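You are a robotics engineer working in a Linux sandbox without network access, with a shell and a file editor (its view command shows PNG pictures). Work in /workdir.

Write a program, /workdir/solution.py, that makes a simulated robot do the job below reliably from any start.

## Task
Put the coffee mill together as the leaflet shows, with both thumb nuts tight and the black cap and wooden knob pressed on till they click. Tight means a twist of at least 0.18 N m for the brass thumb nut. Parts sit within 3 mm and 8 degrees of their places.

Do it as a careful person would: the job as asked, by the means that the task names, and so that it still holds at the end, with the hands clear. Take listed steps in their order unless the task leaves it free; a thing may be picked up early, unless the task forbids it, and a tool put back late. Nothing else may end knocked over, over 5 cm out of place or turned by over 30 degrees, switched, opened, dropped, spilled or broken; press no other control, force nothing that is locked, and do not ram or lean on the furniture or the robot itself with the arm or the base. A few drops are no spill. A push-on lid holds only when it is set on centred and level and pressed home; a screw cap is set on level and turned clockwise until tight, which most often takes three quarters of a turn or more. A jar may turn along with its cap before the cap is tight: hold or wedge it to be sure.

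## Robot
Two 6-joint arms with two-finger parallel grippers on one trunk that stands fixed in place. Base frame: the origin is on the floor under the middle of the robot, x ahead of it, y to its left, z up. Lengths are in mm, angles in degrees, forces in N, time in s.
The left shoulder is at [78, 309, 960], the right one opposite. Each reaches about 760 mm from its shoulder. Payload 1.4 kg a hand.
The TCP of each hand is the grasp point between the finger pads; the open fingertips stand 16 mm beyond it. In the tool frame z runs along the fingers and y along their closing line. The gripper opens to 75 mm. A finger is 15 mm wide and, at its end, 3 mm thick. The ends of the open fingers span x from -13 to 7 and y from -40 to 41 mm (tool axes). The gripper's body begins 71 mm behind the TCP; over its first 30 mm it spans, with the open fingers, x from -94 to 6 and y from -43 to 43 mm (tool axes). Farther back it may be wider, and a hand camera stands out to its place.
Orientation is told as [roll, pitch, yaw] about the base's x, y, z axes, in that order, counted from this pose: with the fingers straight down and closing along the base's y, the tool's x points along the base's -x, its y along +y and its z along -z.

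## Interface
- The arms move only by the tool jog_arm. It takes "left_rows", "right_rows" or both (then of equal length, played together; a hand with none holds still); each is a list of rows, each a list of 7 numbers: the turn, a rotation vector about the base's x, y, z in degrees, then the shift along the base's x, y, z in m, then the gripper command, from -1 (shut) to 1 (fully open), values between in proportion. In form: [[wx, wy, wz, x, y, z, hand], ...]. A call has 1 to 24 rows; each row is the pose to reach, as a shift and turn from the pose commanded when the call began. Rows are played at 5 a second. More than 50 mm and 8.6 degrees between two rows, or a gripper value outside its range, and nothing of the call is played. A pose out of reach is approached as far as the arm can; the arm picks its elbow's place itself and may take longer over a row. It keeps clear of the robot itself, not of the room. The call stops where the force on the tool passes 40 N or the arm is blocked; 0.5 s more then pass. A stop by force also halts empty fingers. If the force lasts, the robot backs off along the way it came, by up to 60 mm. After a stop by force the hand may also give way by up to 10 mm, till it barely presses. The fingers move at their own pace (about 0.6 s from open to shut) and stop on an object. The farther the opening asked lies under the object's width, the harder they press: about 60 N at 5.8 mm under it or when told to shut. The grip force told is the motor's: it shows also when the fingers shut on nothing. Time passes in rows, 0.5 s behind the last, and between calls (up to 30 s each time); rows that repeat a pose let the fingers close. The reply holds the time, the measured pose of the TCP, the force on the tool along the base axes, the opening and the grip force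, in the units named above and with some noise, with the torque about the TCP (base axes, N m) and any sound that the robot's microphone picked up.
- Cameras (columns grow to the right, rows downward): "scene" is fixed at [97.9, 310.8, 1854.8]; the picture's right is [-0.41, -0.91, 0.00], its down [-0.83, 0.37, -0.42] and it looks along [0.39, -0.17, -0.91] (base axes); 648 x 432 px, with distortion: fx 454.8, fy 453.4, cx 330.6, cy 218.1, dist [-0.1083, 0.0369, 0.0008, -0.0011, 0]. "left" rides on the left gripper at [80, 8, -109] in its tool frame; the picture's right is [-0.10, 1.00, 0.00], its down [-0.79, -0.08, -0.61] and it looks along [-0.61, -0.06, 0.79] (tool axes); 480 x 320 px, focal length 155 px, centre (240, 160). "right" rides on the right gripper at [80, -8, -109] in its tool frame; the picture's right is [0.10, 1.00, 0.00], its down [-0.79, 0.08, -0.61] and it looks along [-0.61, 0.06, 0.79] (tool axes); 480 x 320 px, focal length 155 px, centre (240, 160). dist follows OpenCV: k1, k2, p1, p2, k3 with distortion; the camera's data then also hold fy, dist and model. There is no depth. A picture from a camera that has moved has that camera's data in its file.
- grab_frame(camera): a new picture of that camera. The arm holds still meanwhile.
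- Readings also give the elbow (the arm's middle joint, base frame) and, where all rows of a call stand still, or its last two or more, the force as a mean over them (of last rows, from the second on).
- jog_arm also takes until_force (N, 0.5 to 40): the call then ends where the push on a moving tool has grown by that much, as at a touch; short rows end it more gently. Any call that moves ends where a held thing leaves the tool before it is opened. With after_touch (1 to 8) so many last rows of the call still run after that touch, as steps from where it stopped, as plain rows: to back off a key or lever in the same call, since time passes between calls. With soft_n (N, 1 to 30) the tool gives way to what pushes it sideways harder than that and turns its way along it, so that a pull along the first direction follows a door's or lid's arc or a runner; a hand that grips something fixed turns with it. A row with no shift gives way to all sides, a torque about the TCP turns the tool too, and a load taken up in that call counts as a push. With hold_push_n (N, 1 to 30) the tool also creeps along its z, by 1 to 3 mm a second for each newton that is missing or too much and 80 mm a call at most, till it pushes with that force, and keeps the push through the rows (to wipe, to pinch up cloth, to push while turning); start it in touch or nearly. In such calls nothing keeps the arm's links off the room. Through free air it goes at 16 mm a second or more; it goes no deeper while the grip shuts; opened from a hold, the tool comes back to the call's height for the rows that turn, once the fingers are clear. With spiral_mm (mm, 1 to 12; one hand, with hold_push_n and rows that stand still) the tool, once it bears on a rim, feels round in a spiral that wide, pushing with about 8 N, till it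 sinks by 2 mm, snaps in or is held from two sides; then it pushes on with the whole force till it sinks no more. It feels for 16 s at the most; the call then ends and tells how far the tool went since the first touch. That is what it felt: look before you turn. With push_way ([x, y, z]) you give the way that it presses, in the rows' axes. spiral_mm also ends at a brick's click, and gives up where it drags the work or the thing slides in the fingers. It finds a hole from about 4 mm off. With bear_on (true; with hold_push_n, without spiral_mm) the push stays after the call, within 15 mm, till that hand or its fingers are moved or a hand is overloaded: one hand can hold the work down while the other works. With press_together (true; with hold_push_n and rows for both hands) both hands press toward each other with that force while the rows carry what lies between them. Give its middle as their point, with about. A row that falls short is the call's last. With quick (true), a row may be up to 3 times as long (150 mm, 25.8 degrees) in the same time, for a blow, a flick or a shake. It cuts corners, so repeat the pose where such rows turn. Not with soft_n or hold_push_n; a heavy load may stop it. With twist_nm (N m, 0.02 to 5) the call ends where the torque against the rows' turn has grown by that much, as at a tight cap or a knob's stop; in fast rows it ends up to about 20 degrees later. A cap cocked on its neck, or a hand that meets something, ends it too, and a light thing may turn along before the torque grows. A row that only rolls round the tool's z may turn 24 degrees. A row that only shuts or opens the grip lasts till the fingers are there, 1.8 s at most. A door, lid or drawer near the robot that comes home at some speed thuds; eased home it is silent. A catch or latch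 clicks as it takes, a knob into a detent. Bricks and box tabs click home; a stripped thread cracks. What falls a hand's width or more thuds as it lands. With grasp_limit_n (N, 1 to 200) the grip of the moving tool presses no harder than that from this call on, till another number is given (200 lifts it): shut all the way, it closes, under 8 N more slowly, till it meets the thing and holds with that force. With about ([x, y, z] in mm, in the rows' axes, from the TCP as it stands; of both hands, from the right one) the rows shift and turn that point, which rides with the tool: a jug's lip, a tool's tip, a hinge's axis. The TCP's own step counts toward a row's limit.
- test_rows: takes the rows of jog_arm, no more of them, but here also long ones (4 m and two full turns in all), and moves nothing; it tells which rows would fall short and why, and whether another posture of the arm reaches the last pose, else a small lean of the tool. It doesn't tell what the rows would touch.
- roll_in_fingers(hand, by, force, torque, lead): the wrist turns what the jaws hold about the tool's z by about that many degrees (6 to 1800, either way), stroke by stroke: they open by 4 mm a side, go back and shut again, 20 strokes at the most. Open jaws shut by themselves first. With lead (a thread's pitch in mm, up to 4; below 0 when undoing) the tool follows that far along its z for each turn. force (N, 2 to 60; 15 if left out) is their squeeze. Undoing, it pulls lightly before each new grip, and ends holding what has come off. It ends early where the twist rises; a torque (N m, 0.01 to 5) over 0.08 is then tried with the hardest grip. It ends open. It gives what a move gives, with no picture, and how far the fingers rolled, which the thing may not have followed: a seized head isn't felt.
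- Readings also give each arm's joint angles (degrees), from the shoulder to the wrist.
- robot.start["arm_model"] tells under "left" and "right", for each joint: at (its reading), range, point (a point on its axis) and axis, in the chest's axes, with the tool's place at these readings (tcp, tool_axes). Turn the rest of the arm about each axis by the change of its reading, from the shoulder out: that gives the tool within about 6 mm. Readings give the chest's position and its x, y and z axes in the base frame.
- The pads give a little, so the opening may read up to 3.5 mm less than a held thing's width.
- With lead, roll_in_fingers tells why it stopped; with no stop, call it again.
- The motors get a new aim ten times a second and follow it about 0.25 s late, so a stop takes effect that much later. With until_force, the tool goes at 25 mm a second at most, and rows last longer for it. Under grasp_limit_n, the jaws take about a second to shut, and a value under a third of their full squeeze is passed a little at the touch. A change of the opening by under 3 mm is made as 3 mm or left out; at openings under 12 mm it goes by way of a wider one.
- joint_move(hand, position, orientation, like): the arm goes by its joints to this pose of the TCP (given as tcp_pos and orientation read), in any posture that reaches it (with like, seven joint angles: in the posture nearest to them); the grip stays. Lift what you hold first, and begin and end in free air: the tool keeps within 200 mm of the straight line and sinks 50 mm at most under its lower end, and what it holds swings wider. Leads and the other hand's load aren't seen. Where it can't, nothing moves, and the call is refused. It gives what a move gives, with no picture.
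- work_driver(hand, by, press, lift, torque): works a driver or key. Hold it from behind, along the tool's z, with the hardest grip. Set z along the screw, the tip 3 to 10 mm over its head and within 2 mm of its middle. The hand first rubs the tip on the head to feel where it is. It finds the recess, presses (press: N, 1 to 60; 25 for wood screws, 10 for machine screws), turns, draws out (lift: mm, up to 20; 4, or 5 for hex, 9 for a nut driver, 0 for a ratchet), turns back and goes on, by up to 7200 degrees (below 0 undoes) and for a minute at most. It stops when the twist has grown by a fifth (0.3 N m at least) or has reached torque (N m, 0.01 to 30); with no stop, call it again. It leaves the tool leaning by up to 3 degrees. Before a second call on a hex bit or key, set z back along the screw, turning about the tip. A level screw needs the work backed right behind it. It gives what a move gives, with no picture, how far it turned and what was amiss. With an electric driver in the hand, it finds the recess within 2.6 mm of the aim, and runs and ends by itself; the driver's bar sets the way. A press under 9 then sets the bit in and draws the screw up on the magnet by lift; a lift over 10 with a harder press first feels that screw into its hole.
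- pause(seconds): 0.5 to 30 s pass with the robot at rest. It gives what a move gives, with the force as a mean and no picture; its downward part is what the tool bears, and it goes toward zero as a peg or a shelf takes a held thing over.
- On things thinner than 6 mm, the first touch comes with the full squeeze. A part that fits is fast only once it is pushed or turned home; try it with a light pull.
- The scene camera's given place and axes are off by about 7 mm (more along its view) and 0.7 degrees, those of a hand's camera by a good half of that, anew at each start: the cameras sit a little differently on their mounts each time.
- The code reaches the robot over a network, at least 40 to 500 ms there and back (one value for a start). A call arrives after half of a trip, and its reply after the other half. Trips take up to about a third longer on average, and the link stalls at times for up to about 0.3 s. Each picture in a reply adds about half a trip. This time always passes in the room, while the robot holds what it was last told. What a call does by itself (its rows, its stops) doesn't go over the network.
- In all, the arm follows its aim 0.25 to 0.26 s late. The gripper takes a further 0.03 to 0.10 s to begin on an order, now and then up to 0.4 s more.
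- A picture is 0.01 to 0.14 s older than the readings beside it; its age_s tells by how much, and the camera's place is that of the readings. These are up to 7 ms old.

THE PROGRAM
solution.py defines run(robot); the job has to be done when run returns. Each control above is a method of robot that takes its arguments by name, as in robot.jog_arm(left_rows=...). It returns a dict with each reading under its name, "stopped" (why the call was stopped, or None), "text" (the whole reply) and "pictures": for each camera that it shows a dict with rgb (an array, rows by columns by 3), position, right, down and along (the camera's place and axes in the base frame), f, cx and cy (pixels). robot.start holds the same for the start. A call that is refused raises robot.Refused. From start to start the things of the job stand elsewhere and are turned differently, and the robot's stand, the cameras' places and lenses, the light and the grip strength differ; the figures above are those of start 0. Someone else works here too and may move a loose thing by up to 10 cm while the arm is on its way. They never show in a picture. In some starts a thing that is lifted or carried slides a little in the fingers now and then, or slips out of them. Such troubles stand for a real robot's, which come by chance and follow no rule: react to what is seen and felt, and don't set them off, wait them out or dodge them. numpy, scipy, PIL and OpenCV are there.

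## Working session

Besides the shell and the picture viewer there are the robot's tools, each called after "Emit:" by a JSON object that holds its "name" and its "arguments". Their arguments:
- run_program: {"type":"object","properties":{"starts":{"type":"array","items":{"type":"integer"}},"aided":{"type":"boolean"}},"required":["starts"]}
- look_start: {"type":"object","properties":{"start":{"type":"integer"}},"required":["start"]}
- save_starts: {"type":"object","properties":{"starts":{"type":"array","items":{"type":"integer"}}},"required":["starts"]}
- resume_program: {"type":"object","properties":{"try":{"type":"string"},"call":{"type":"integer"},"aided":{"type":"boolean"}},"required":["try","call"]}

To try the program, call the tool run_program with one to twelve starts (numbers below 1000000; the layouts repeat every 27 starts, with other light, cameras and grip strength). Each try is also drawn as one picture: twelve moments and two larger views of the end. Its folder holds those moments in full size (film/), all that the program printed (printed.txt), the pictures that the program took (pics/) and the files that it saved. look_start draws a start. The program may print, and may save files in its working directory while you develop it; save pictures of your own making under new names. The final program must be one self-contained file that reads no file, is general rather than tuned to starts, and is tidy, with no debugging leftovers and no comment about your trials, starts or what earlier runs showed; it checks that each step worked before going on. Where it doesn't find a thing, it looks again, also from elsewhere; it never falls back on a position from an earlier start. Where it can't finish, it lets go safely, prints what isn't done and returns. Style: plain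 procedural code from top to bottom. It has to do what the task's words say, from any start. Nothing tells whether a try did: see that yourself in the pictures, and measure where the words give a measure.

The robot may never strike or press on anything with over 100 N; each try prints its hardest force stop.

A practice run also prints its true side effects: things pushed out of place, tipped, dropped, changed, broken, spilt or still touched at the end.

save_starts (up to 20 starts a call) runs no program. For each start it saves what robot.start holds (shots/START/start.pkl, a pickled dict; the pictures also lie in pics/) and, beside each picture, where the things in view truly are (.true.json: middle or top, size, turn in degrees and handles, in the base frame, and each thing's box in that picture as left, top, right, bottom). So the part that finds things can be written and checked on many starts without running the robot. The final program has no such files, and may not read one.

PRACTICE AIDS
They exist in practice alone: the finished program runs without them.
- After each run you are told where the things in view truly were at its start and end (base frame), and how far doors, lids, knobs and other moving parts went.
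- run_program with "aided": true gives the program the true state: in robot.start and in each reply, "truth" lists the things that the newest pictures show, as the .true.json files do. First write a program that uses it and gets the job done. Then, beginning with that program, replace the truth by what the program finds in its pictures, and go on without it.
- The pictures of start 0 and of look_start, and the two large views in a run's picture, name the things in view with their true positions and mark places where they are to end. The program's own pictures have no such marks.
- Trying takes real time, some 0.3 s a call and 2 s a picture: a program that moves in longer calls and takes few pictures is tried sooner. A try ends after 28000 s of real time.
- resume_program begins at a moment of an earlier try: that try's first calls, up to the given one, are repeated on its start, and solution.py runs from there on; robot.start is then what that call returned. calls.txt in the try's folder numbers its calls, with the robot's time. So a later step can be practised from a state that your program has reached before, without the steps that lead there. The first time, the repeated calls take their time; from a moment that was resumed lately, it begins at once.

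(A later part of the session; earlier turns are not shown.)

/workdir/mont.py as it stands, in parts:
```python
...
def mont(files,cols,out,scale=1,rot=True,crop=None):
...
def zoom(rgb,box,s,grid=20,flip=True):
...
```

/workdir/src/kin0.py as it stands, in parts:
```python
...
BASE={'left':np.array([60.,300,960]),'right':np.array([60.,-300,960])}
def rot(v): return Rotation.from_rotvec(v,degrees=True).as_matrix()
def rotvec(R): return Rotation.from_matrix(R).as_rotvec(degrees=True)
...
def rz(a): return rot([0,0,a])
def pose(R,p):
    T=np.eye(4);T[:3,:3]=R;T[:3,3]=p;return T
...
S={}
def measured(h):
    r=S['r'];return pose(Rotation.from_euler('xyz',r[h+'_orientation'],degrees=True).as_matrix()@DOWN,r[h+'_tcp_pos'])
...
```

View /workdir/v/a.png

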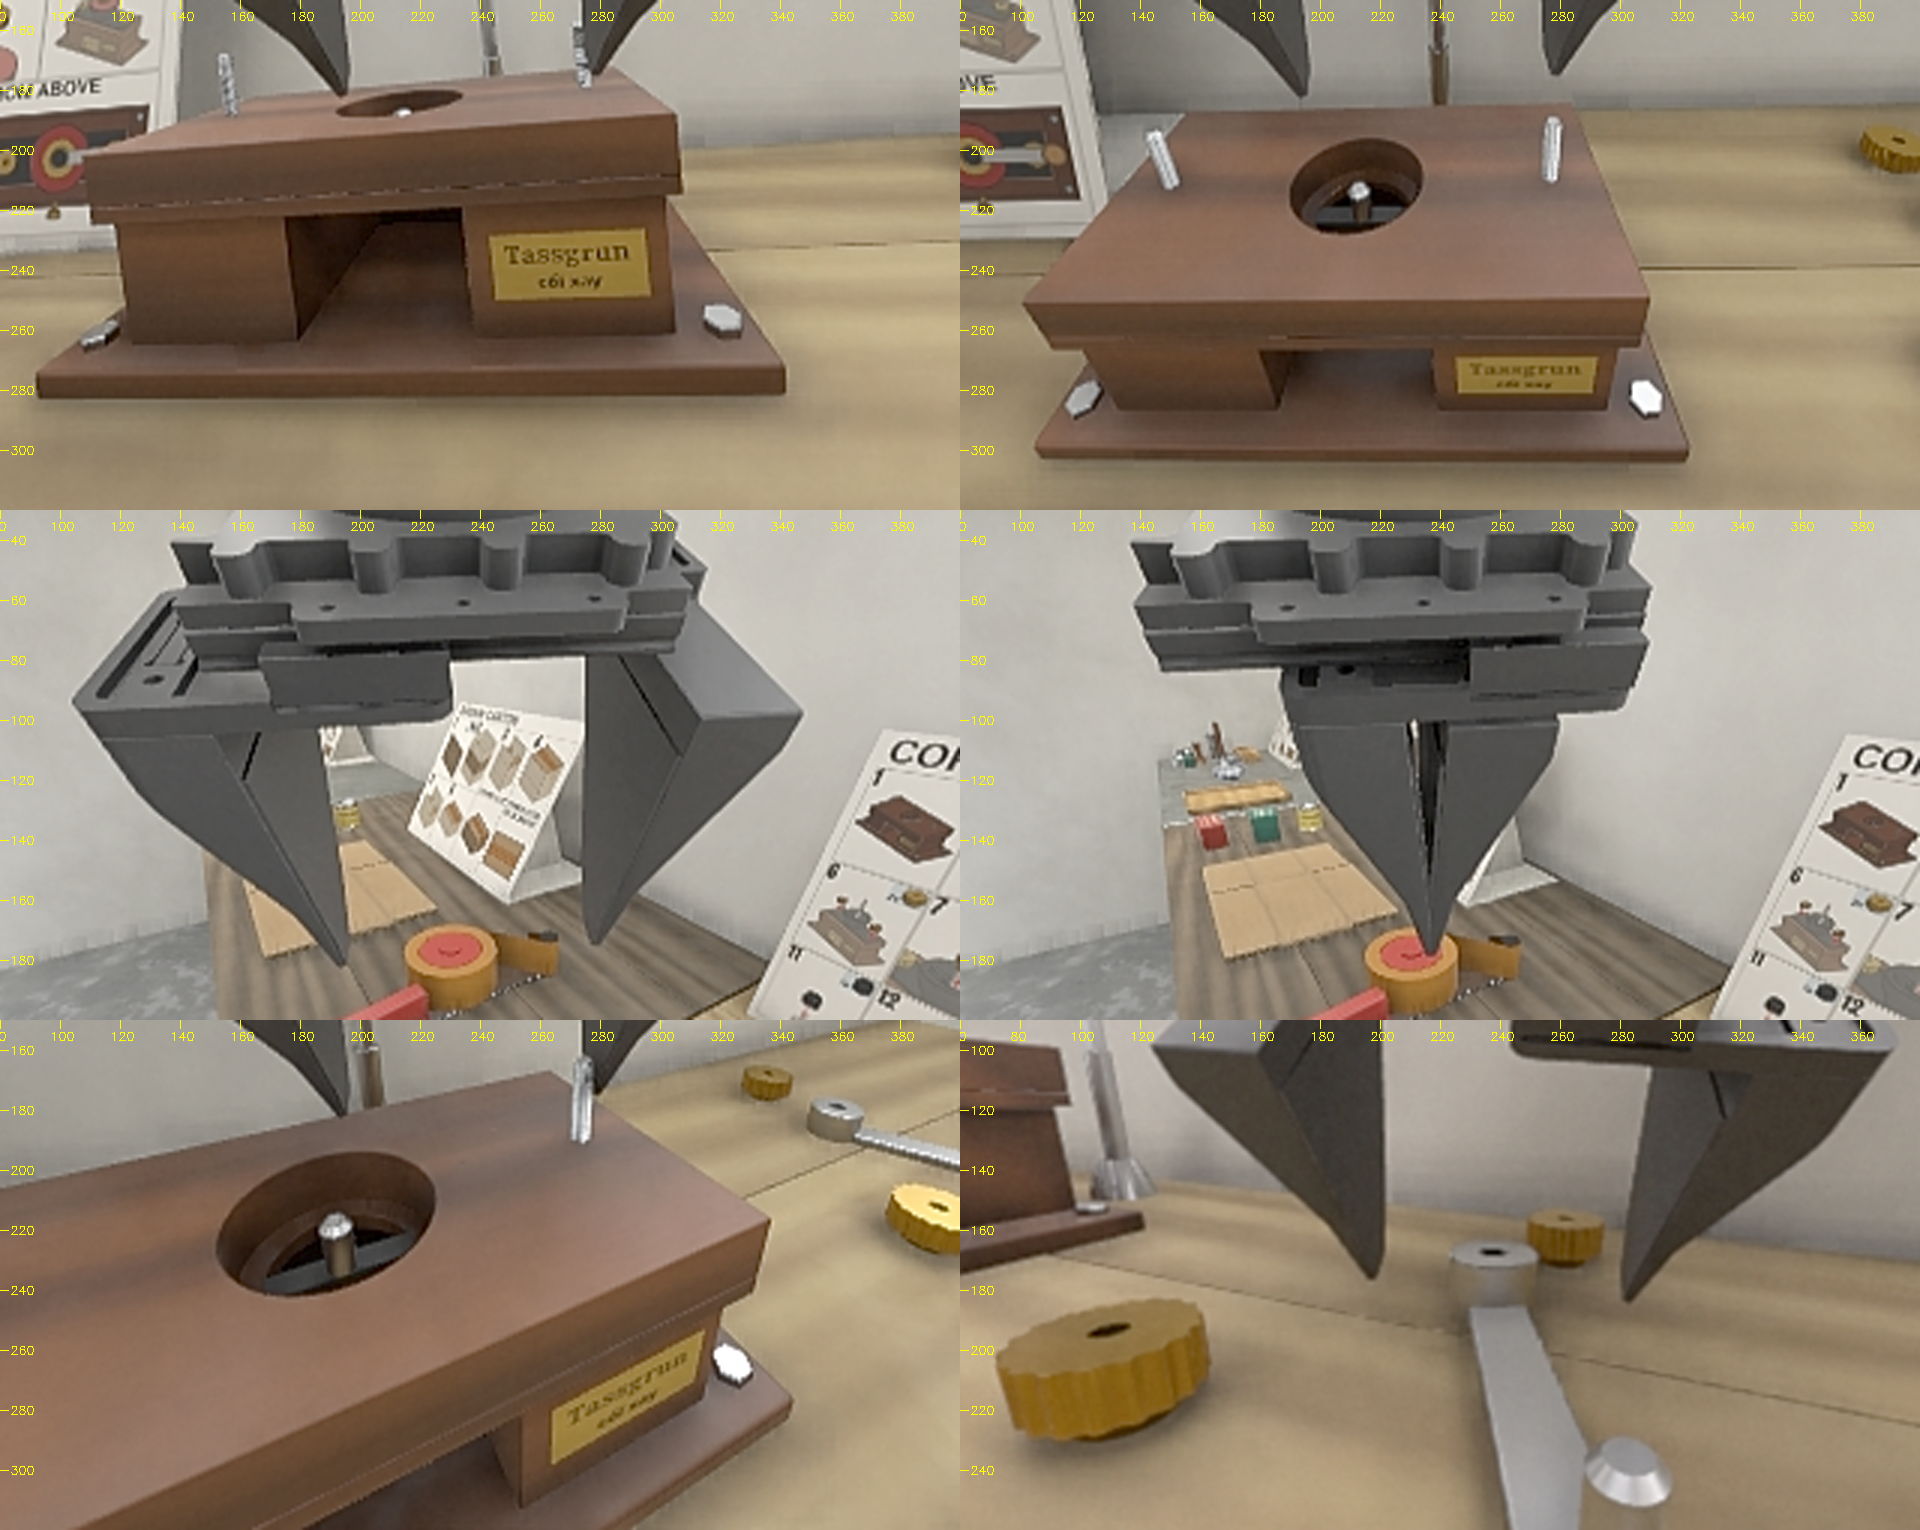

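```bash
cd /workdir && cat > t2.py <<'E'
exec(open('src/kin0.py').read())
from scipy.optimize import least_squares
L=pickle.load(open('runs/006_start0/log.pkl','rb'))
names='bx by bz tx ty t0 t1 px py pw sy sz pin l0 l1 lz0 lz1'.split()
x0=[62,112,8,50,94,52,76,45,90,27,72,100,70,35,80,20,40]
def pts(d):
    bx,by,bz,tx,ty,t0,t1,px,py,pw,sy,sz,pin,l0,l1,lz0,lz1=d
    return {42:[((-bx,by,bz),37,372),((-bx,by,0),37,396),((-bx,-by,bz),785,366),((-bx,-by,0),786,394),((-tx,ty,t1),82,156),((-tx,-ty,t1),677,113),((-tx,ty,t0),92,224),((-tx,-ty,t0),683,193),((tx,-ty,t1),617,68),((-px,py,bz),130,344),((-px,pw,bz),299,341),((-px,-pw,bz),475,337),((-px,-py,bz),675,333),((0,sy,t1),232,113),((0,sy,sz),225,56),((0,-sy,t1),585,86),((0,-sy,sz),578,22),((-px,-l0,lz1),489,235),((-px,-l1,lz1),645,228),((-px,-l1,lz0),651,295),((-px,-l0,lz0),494,300)],
    40:[(p,u-960,v) for p,u,v in [((-bx,by,bz),1035,445),((-bx,by,0),1040,460),((-bx,-by,bz),1690,446),((-bx,-by,0),1687,461),((-tx,ty,t1),1023,302),((-tx,-ty,t1),1649,297),((tx,ty,t1),1186,114),((tx,-ty,t1),1571,103),((-tx,ty,t0),1052,349),((-tx,-ty,t0),1640,347),((-px,py,bz),1119,409),((-px,pw,bz),1276,409),((-px,-pw,bz),1440,409),((-px,-py,bz),1607,409),((0,sy,t1),1169,184),((0,sy,sz),1156,133),((0,-sy,t1),1551,179),((0,-sy,sz),1554,120),((0,0,pin),1359,187)]],
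    44:[(p,u,v-1020) for p,u,v in [((-tx,-ty,t1),770,1221),((tx,-ty,t1),549,1072),((-tx,-ty,t0),752,1293),((-bx,-by,bz),793,1402),((-bx,-by,0),788,1418),((-px,-pw,bz),522,1506),((-px,-py,bz),704,1399),((0,-sy,t1),581,1139),((0,-sy,sz),585,1058),((0,0,pin),335,1220)]]}
extra={40:[((659,-200,758),1897-960,141),((683,69,872),(478-320)*3,(918-880-50)*3)],44:[((659,-200,758),768,1074-1020),((683,69,872),(1718-1600)*3,(902-880-50)*3),((539,-133,758),940,1207-1020)],42:[((683,69,872),(1121-960)*3,(923-880-50)*3)]}
def res(x):
    B=pose(rz(x[19]),[x[17],x[18],740]);r=[]
    for k,(i,l) in enumerate(pts(x[:17]).items()):
        c=L[i]['pic'];e=x[20+6*k:26+6*k]
        R=rot(e[:3])@np.array([c['right'],c['down'],c['along']]).T;p=c['position']+e[3:]
        for X,u,v in [(B[:3,:3]@X+B[:3,3],u,v) for X,u,v in l]+extra[i]:
            Y=R.T@(X-p);r+=[240-154.9*Y[0]/Y[2]-(80+u/3),160-154.9*Y[1]/Y[2]-(150+v/3)]
        r+=list(e/[10,10,10,20,20,20])
    return r
s=least_squares(res,x0+[580,70,-5]+[0]*18)
print(dict(zip(names,s.x.round(1).tolist())),s.x[17:20],s.x[20:].reshape(3,6),np.std(s.fun))
E
python3 t2.py; python3 -c "
from mont import *
import pickle
L=pickle.load(open('runs/006_start0/log.pkl','rb'))
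mont([zoom(L[i]['pic']['rgb'],(x-w,y-w,x+w,y+w),190/w,0) for i,x,y,w in [(17,233,200,70),(16,195,210,70),(21,223,250,65),(22,225,200,50),(27,231,218,35),(28,226,195,30),(32,288,205,30),(33,232,190,30),(37,242,222,48),(38,240,192,45),(55,124,228,40),(65,252,207,35),(60,248,212,45),(68,390,195,25),(46,232,195,60),(55,265,280,60),(64,372,235,40),(54,235,180,30),(70,252,215,95),(71,250,215,85)]],5,'v/a.png',1,rot=False)
"
```

```text
{'bx': 56.0, 'by': 114.9, 'bz': 8.4, 'tx': 49.2, 'ty': 94.5, 't0': 53.3, 't1': 76.6, 'px': 44.3, 'py': 90.9, 'pw': 30.1, 'sy': 75.0, 'sz': 103.1, 'pin': 73.5, 'l0': 37.1, 'l1': 84.3, 'lz0': 20.8, 'lz1': 41.4} [582.32 102.12  -2.19] [[-0.1   1.88  2.91  5.49 -1.67 -8.6 ]
 [ 0.7   2.5   3.55  4.2  -3.48 -1.77]
 [ 0.35  3.96  3.47 -1.5  -5.   -1.19]] 0.40670435093974283
```

View /workdir/v/a.png

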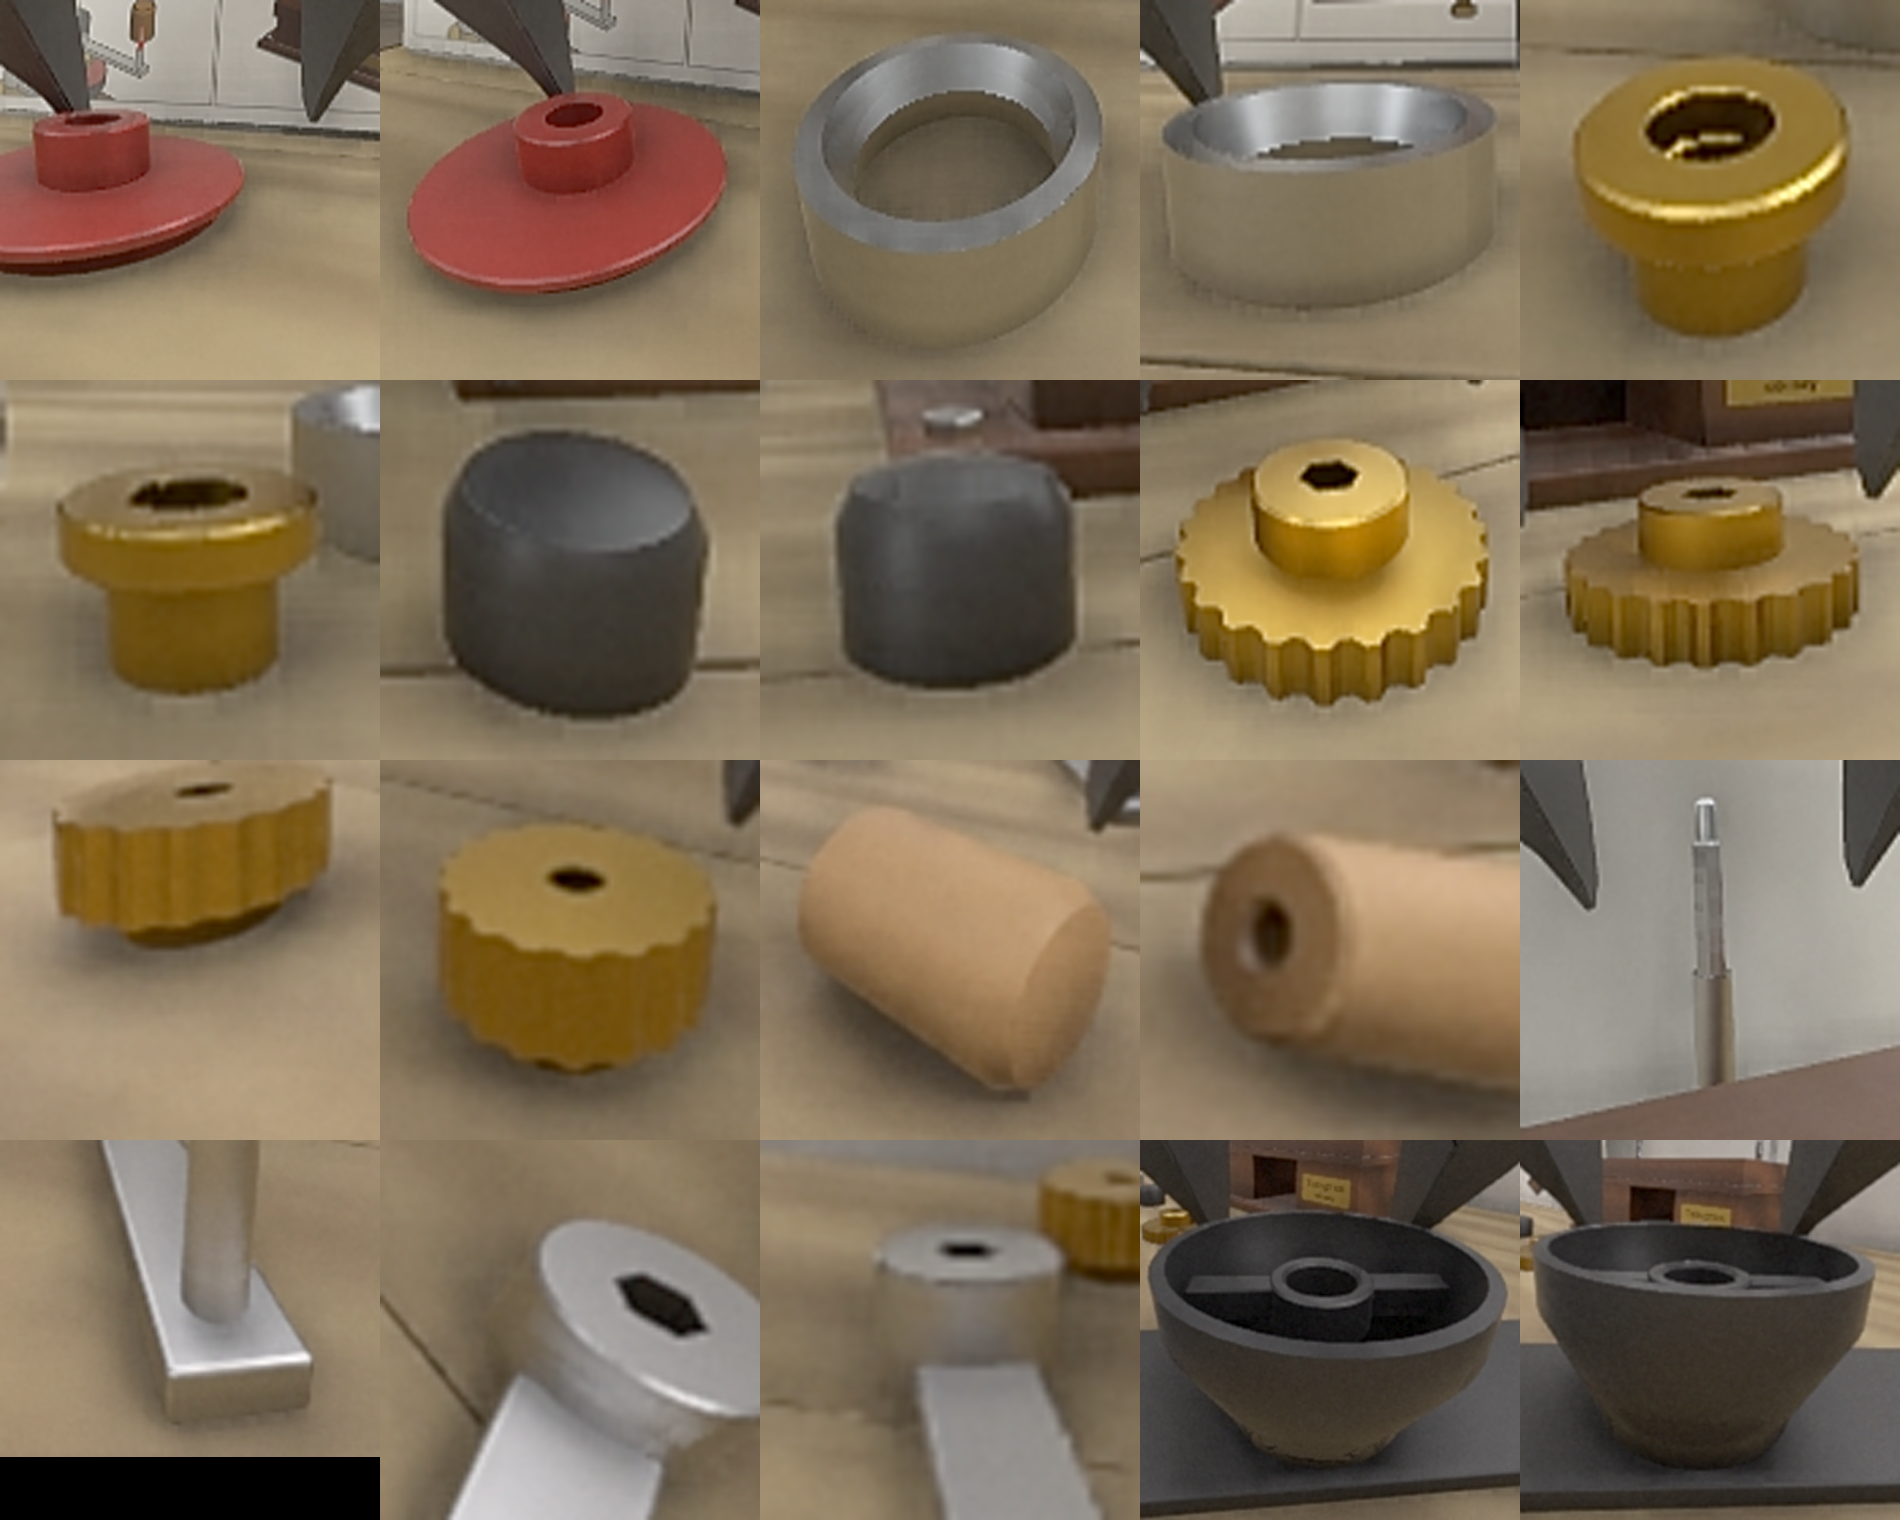

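```bash
cd /workdir && cat > t3.py <<'E'
exec(open('src/kin0.py').read())
L=pickle.load(open('runs/006_start0/log.pkl','rb'))
for i in (3,10):
    l=L[i];S['r']=l['r'];c=l['pic']
    M=np.linalg.inv(measured(l['cam']))@pose(np.array([c['right'],c['down'],c['along']]).T,c['position']);print(np.array2string(M,precision=4),rotvec(M[:3,:3]))
    if i==3: ML=M
def ray(u,v): return ML[:3,:3]@[(240-u)/154.9,(160-v)/154.9,1]
def ony(u,v,y): d=ray(u,v);return ML[:3,3]+d*(y-ML[1,3])/d[1]
def tri(a,b,dy):
    A=np.c_[ray(*a),-ray(*b)];t=np.linalg.lstsq(A,[0,dy,0],rcond=None)[0];return ML[:3,3]+t[1]*ray(*b)
print('tip',tri((194.3,181.7),(278.7,174.3),77))
print(tri((152,105.7),(228.3,102.3),37.5),tri((114.7,106),(192.3,102.7),37.5),tri((347.7,97.7),(280,99.3),-37.5),tri((314,99),(244,100.7),-37.5))
f=lambda x,y:(80+x/3,30+(y-510)/3)
for p in [(586,657),(585,780),(583,905),(588,935),(596,943),(650,830),(702,717)]: print(ony(*f(*p),-37.5))
for p in [(320,728),(349,945),(343,965)]: print(ony(*f(*p),37.5))
E
python3 t3.py
```

```text
[[  -0.0977   -0.7873   -0.6087   81.6673]
 [   0.9952   -0.0768   -0.0603    7.9667]
 [   0.0008   -0.6117    0.7912 -109.1487]
 [   0.        0.        0.        1.    ]] [-28.38 -31.38  91.77]
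[[   0.0975   -0.7875   -0.6086   79.3171]
 [   0.9953    0.0775    0.0592   -6.6998]
 [   0.0006   -0.6115    0.7913 -108.9058]
 [   0.        0.        0.        1.    ]] [-30.51 -27.71  81.1 ]
tip [  8.44 -35.25  12.14]
[ 10.24   6.88 -64.9 ] [  8.74  25.04 -64.83] [  9.21 -20.26 -64.37] [  9.2   -1.25 -64.68]
[-56.88 -37.5  -43.76]
[-36.06 -37.5  -14.81]
[-12.24 -37.5   20.3 ]
[ -2.1  -37.5   23.98]
[  4.59 -37.5   18.59]
[  9.56 -37.5  -36.29]
[ 11.62 -37.5  -64.98]
[-26.95  37.5  -43.42]
[ 9.02 37.5   1.2 ]
[17.79 37.5  -2.92]
```

```bash
cd /workdir && cat > src/vis0.py <<'E'
import cv2
def inv(T): return pose(T[:3,:3].T,-T[:3,:3].T@T[:3,3])
def apply(T,P): return np.asarray(P,float)@T[:3,:3].T+T[:3,3]
def unit(v): return v/(np.linalg.norm(v,axis=-1,keepdims=True)+1e-12)
def line_points(a,b,step=2.0):
    a,b=np.asarray(a,float),np.asarray(b,float);n=int(np.linalg.norm(b-a)/step+0.63) or 1
    return np.c_[a+np.outer((np.arange(n)+.5)/n,b-a),np.tile((b-a)/n,(n,1))]
def circle_points(r,c,step=2.0):
    n=int(2*np.pi*r/step)+6;a=np.arange(n)*2*np.pi/n;u=np.c_[np.cos(a),np.sin(a),0*a]
    return np.c_[c+r*u,np.cross(UP,u)*2*np.pi*r/n]
def loop(P,step=2.0): return np.vstack([line_points(a,b,step) for a,b in zip(P,[*P[1:],P[0]])])
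def hexagon(flats,z): return loop([rz(60*k)@[flats/3**.5,0,z] for k in range(6)],1.0)
def shape(lathes=(),boxes=(),marks=(),step=2.0):
    edges=list(marks);cones=[]
    for (x,y),prof in lathes:
        p=np.array(prof,float);d=unit(np.diff(p,axis=0))
        cones+=[[x,y,*a,*b] for a,b in zip(p,p[1:])]
        for k,(r,z) in enumerate(p):
            if r>0 and (k in(0,len(p)-1) or d[k-1]@d[k]<0.9) and not(k and (p[k]==p[0]).all()): edges.append(circle_points(r,[x,y,z],step))
    for b in boxes:
        x0,x1,y0,y1,z0,z1=b;c=[(x0,y0),(x1,y0),(x1,y1),(x0,y1)]
        edges+=[loop([(*p,z) for p in c],step) for z in(z0,z1)]+[line_points((*p,z0),(*p,z1),step) for p in c]
    return dict(edges=np.vstack(edges),cones=np.array(cones,float).reshape(-1,6),boxes=np.array(boxes,float).reshape(-1,3,2))
def outline(s,eye):
    out=[s['edges']]
    for x,y,r0,z0,r1,z1 in s['cones']:
        if z1-z0>1.5:
            c=(r0+(r1-r0)*(eye[2]-z0)/(z1-z0))/(np.hypot(eye[0]-x,eye[1]-y)+1e-9)
            if abs(c)<1:
                for a in np.arctan2(eye[1]-y,eye[0]-x)+np.array([1,-1])*np.arccos(c):
                    out.append(line_points([x+r0*np.cos(a),y+r0*np.sin(a),z0],[x+r1*np.cos(a),y+r1*np.sin(a),z1]))
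    return np.vstack(out)
def hidden(s,P,eye,skin=1.0):
    D=eye-P;far=np.linalg.norm(D,axis=1)[:,None];D=D/far+1e-9
    hit=np.zeros(len(P),bool)
    for b in s['boxes']:
        t=(b-P[:,:,None])/D[:,:,None];t0=t.min(2).max(1);t1=t.max(2).min(1)
        hit|=(t1>t0+0.2)&(t1>skin)&(t0<far[:,0])
    if len(s['cones']):
        x,y,r0,z0,r1,z1=s['cones'].T;dr=r1-r0;dz=np.where(z1==z0,1e-3,z1-z0)
        px,py,pz=P[:,:1]-x,P[:,1:2]-y,P[:,2:]-z0;k=dr/dz;r=r0+k*pz;v=k*D[:,2:]
        a=D[:,:1]**2+D[:,1:2]**2-v*v;b=px*D[:,:1]+py*D[:,1:2]-r*v;disc=b*b-a*(px*px+py*py-r*r)
        for sign in(1,-1):
            t=(-b+sign*np.sqrt(np.abs(disc)))/a;u=(pz+t*D[:,2:])/dz
            hit|=((disc>0)&(t>skin)&(t<far)&(u>=0)&(u<=1)).any(1)
    return hit
def project(v,P):
    Y=(P-v['T'][:3,3])@v['T'][:3,:3];z=np.maximum(Y[...,2:],1.0)
    return v['f']*Y[...,:2]/z+v['c']
def sample(img,uv):
    uv=np.asarray(uv,np.float32);flat=uv.reshape(-1,2);n=len(flat)
    flat=np.vstack([flat,np.zeros((-n%1000,2),np.float32)]).reshape(-1,1000,2)
    return cv2.remap(img,flat,None,cv2.INTER_LINEAR,borderMode=cv2.BORDER_REPLICATE).reshape(flat.size//2,-1)[:n].reshape(*uv.shape[:-1],*img.shape[2:])
def tone(rgb):
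    l=np.log(cv2.GaussianBlur(rgb.astype(np.float32),(0,0),0.6)+25)
    return l@np.array([[.3,.6,.1],[1.2,-1.2,0],[.4,.4,-.8]],np.float32).T
def match(v,uv,n,reach):
    s=np.arange(-reach-1.5,reach+1.6,0.5);t=n[:,::-1]*[1,-1]
    prof=sum(sample(v['tone'],uv[:,None]+s[:,None]*n[:,None]+k*t[:,None]) for k in(-1,0,1))/3
    g=np.linalg.norm(prof[:,3:]-prof[:,:-3],axis=2);s=(s[3:]+s[:-3])/2
    a,b,c=g[:,:-2],g[:,1:-1],g[:,2:]
    off=s[1:-1]+0.25*(a-c)/np.minimum(a-2*b+c,-1e-6)
    good=np.where((b>=a)&(b>c),b*b/(b*b+0.12**2),0)
    k=np.argmax(good/(1+(2*off/reach)**2),1);i=np.arange(len(k))
    return off[i,k],good[i,k]
def mount(h):
    s=1 if h=='left' else -1;z=unit(np.array([-.6087,-.06*s,.7912]));x=unit(np.cross(z,UP))
    return pose(np.c_[x,np.cross(z,x),z],[80,8*s,-109])
def make_view(p,h):
    T=pose(Rotation.from_matrix(np.c_[p['right'],p['down'],p['along']]).as_matrix(),p['position'])
    return dict(T=T,read=T,f=p['f'],c=np.array([p['cx'],p['cy']])-0.5,tone=tone(p['rgb']),rgb=p['rgb'],hand=h)
def draw(v,pts,box=(80,100,400,320),s=3):
    from mont import zoom
    m=zoom(v['rgb'],box,s,0)
    for u in pts:
        x,y=(479.5-u[0]-box[0])*s,(319.5-u[1]-box[1])*s
        if 0<=x<m.shape[1] and 0<=y<m.shape[0]: m[int(y),int(x)]=(0,255,0); m[int(y)-1,int(x)]=(0,255,0)
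    return m
E
cat > t4.py <<'E'
exec(open('src/kin0.py').read());exec(open('src/vis0.py').read())
from mont import mont
L=pickle.load(open('runs/006_start0/log.pkl','rb'))
V=[];Ms={h:[] for h in BASE}
for i in range(27):
    d=pickle.load(open(f'shots/{i}/start.pkl','rb'));S['r']=d
    for j,h in enumerate(BASE):
        v=make_view(d['pictures'][h],h);v.update(w=d[h+'_gripper_width'],k=2*i+j,wt=1);V.append(v);Ms[h].append(inv(measured(h))@v['T'])
for h in BASE: print(np.array2string(np.mean(Ms[h],0)-mount(h),precision=4))
for l in L[1:]:
    h=l['cam'];v=make_view(l['pic'],h);v.update(w=l['r'][h+'_gripper_width'],k=int(h=='right'),wt=1);V.append(v)
# front-outer edge (x,y,z)*3 ; back-inner edge (x,z)*3
g=np.array([6,23,-62, 6,17,-36, 6,8,-15, 5.5,2.5,14,  -45,-35, -12,6, -2,15.])
def fingers(g,w):
    o=g[:12].reshape(-1,3);b=np.insert(g[12:].reshape(-1,2),1,0,axis=1);out=[]
    for s in(1,-1):
        for P in(o,b):
            P=(P+[0,w/2,0])*[1,s,1]
            for a,c in zip(P,P[1:]): out.append(np.c_[a+np.outer((np.arange(10)+.5)/10,c-a),np.tile((c-a)/10,(10,1))])
    return np.vstack(out)
E=np.zeros((54,6))
def uv(v,g,e):
    M=mount(v['hand']);v['T']=pose(rot(e[3:])@M[:3,:3],M[:3,3]+e[:3]);F=fingers(g,v['w'])
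    if v['w']<30: F=F[np.r_[0:30,50:80]]
    u=project(v,F[:,:3]);t=unit(project(v,F[:,:3]+F[:,3:]*.1)-u);return u,t[:,::-1]*[1,-1]
for reach in (10,10,8,6,5,4,3,3,2,2,2):
    n=len(g)+324;H=np.eye(n)*np.r_[[1/25]*len(g),[1/9,1/9,1/9,10,10,10]*54];b=-H@np.r_[0*g,E.ravel()];rs=[]
    for v in V:
        e=E[v['k']];u,nn=uv(v,g,e);off,w=match(v,u,nn,reach)
        J=np.array([((uv(v,g+d*.01,e)[0]-u)*nn).sum(1)*100 for d in np.eye(len(g))]+[((uv(v,g,e+d*.01)[0]-u)*nn).sum(1)*100 for d in np.eye(6)]).T
        w=w/(1+(off/(reach/4))**2)/(reach/4)**2;ix=np.r_[:len(g),len(g)+6*v['k']+np.arange(6)]
        H[np.ix_(ix,ix)]+=J.T@(J*w[:,None]);b[ix]+=J.T@(w*off);rs.append(np.median(abs(off)))
    x=np.linalg.solve(H,b);g+=x[:len(g)];E+=x[len(g):].reshape(-1,6)
print(g,np.mean(rs),E.mean(0),E.std(0),abs(E).max(0),E[:2])
mont([draw(v,uv(v,g,E[v['k']])[0],(90,70,390,200),3) for v in [V[54],V[56],V[59],V[61],V[8],V[19]]],2,'v/a.png',1,False)
E
time python3 t4.py
```

```text
[[ 0.0006  0.0006 -0.0009  1.8328]
 [ 0.0001  0.0006  0.0002 -0.1349]
 [ 0.0001 -0.0009 -0.0007  0.0836]
 [ 0.      0.      0.      0.    ]]
[[-0.0004  0.0007 -0.001  -0.4682]
 [ 0.     -0.0003 -0.0003  0.995 ]
 [ 0.0001 -0.0009 -0.0007  0.1833]
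 [ 0.      0.      0.      0.    ]]
[ 13.7   18.58 -60.24   8.2   21.9  -50.36   7.43   7.17 -13.41   7.53   1.9   14.41 -40.42 -38.42 -15.65   0.34  -2.01  15.08] 0.17276283638420864 [-0.    0.07  0.   -0.07 -0.   -0.01] [3.29 1.85 3.88 0.28 0.24 0.22] [ 8.62  4.11 10.61  0.7   0.63  0.74] [[ 0.81 -1.21 -0.39  0.6  -0.12  0.57]
 [-2.69 -1.46  0.64 -0.26  0.28 -0.74]]
real	0m10.715s
user	0m10.402s
sys	0m0.418s
```

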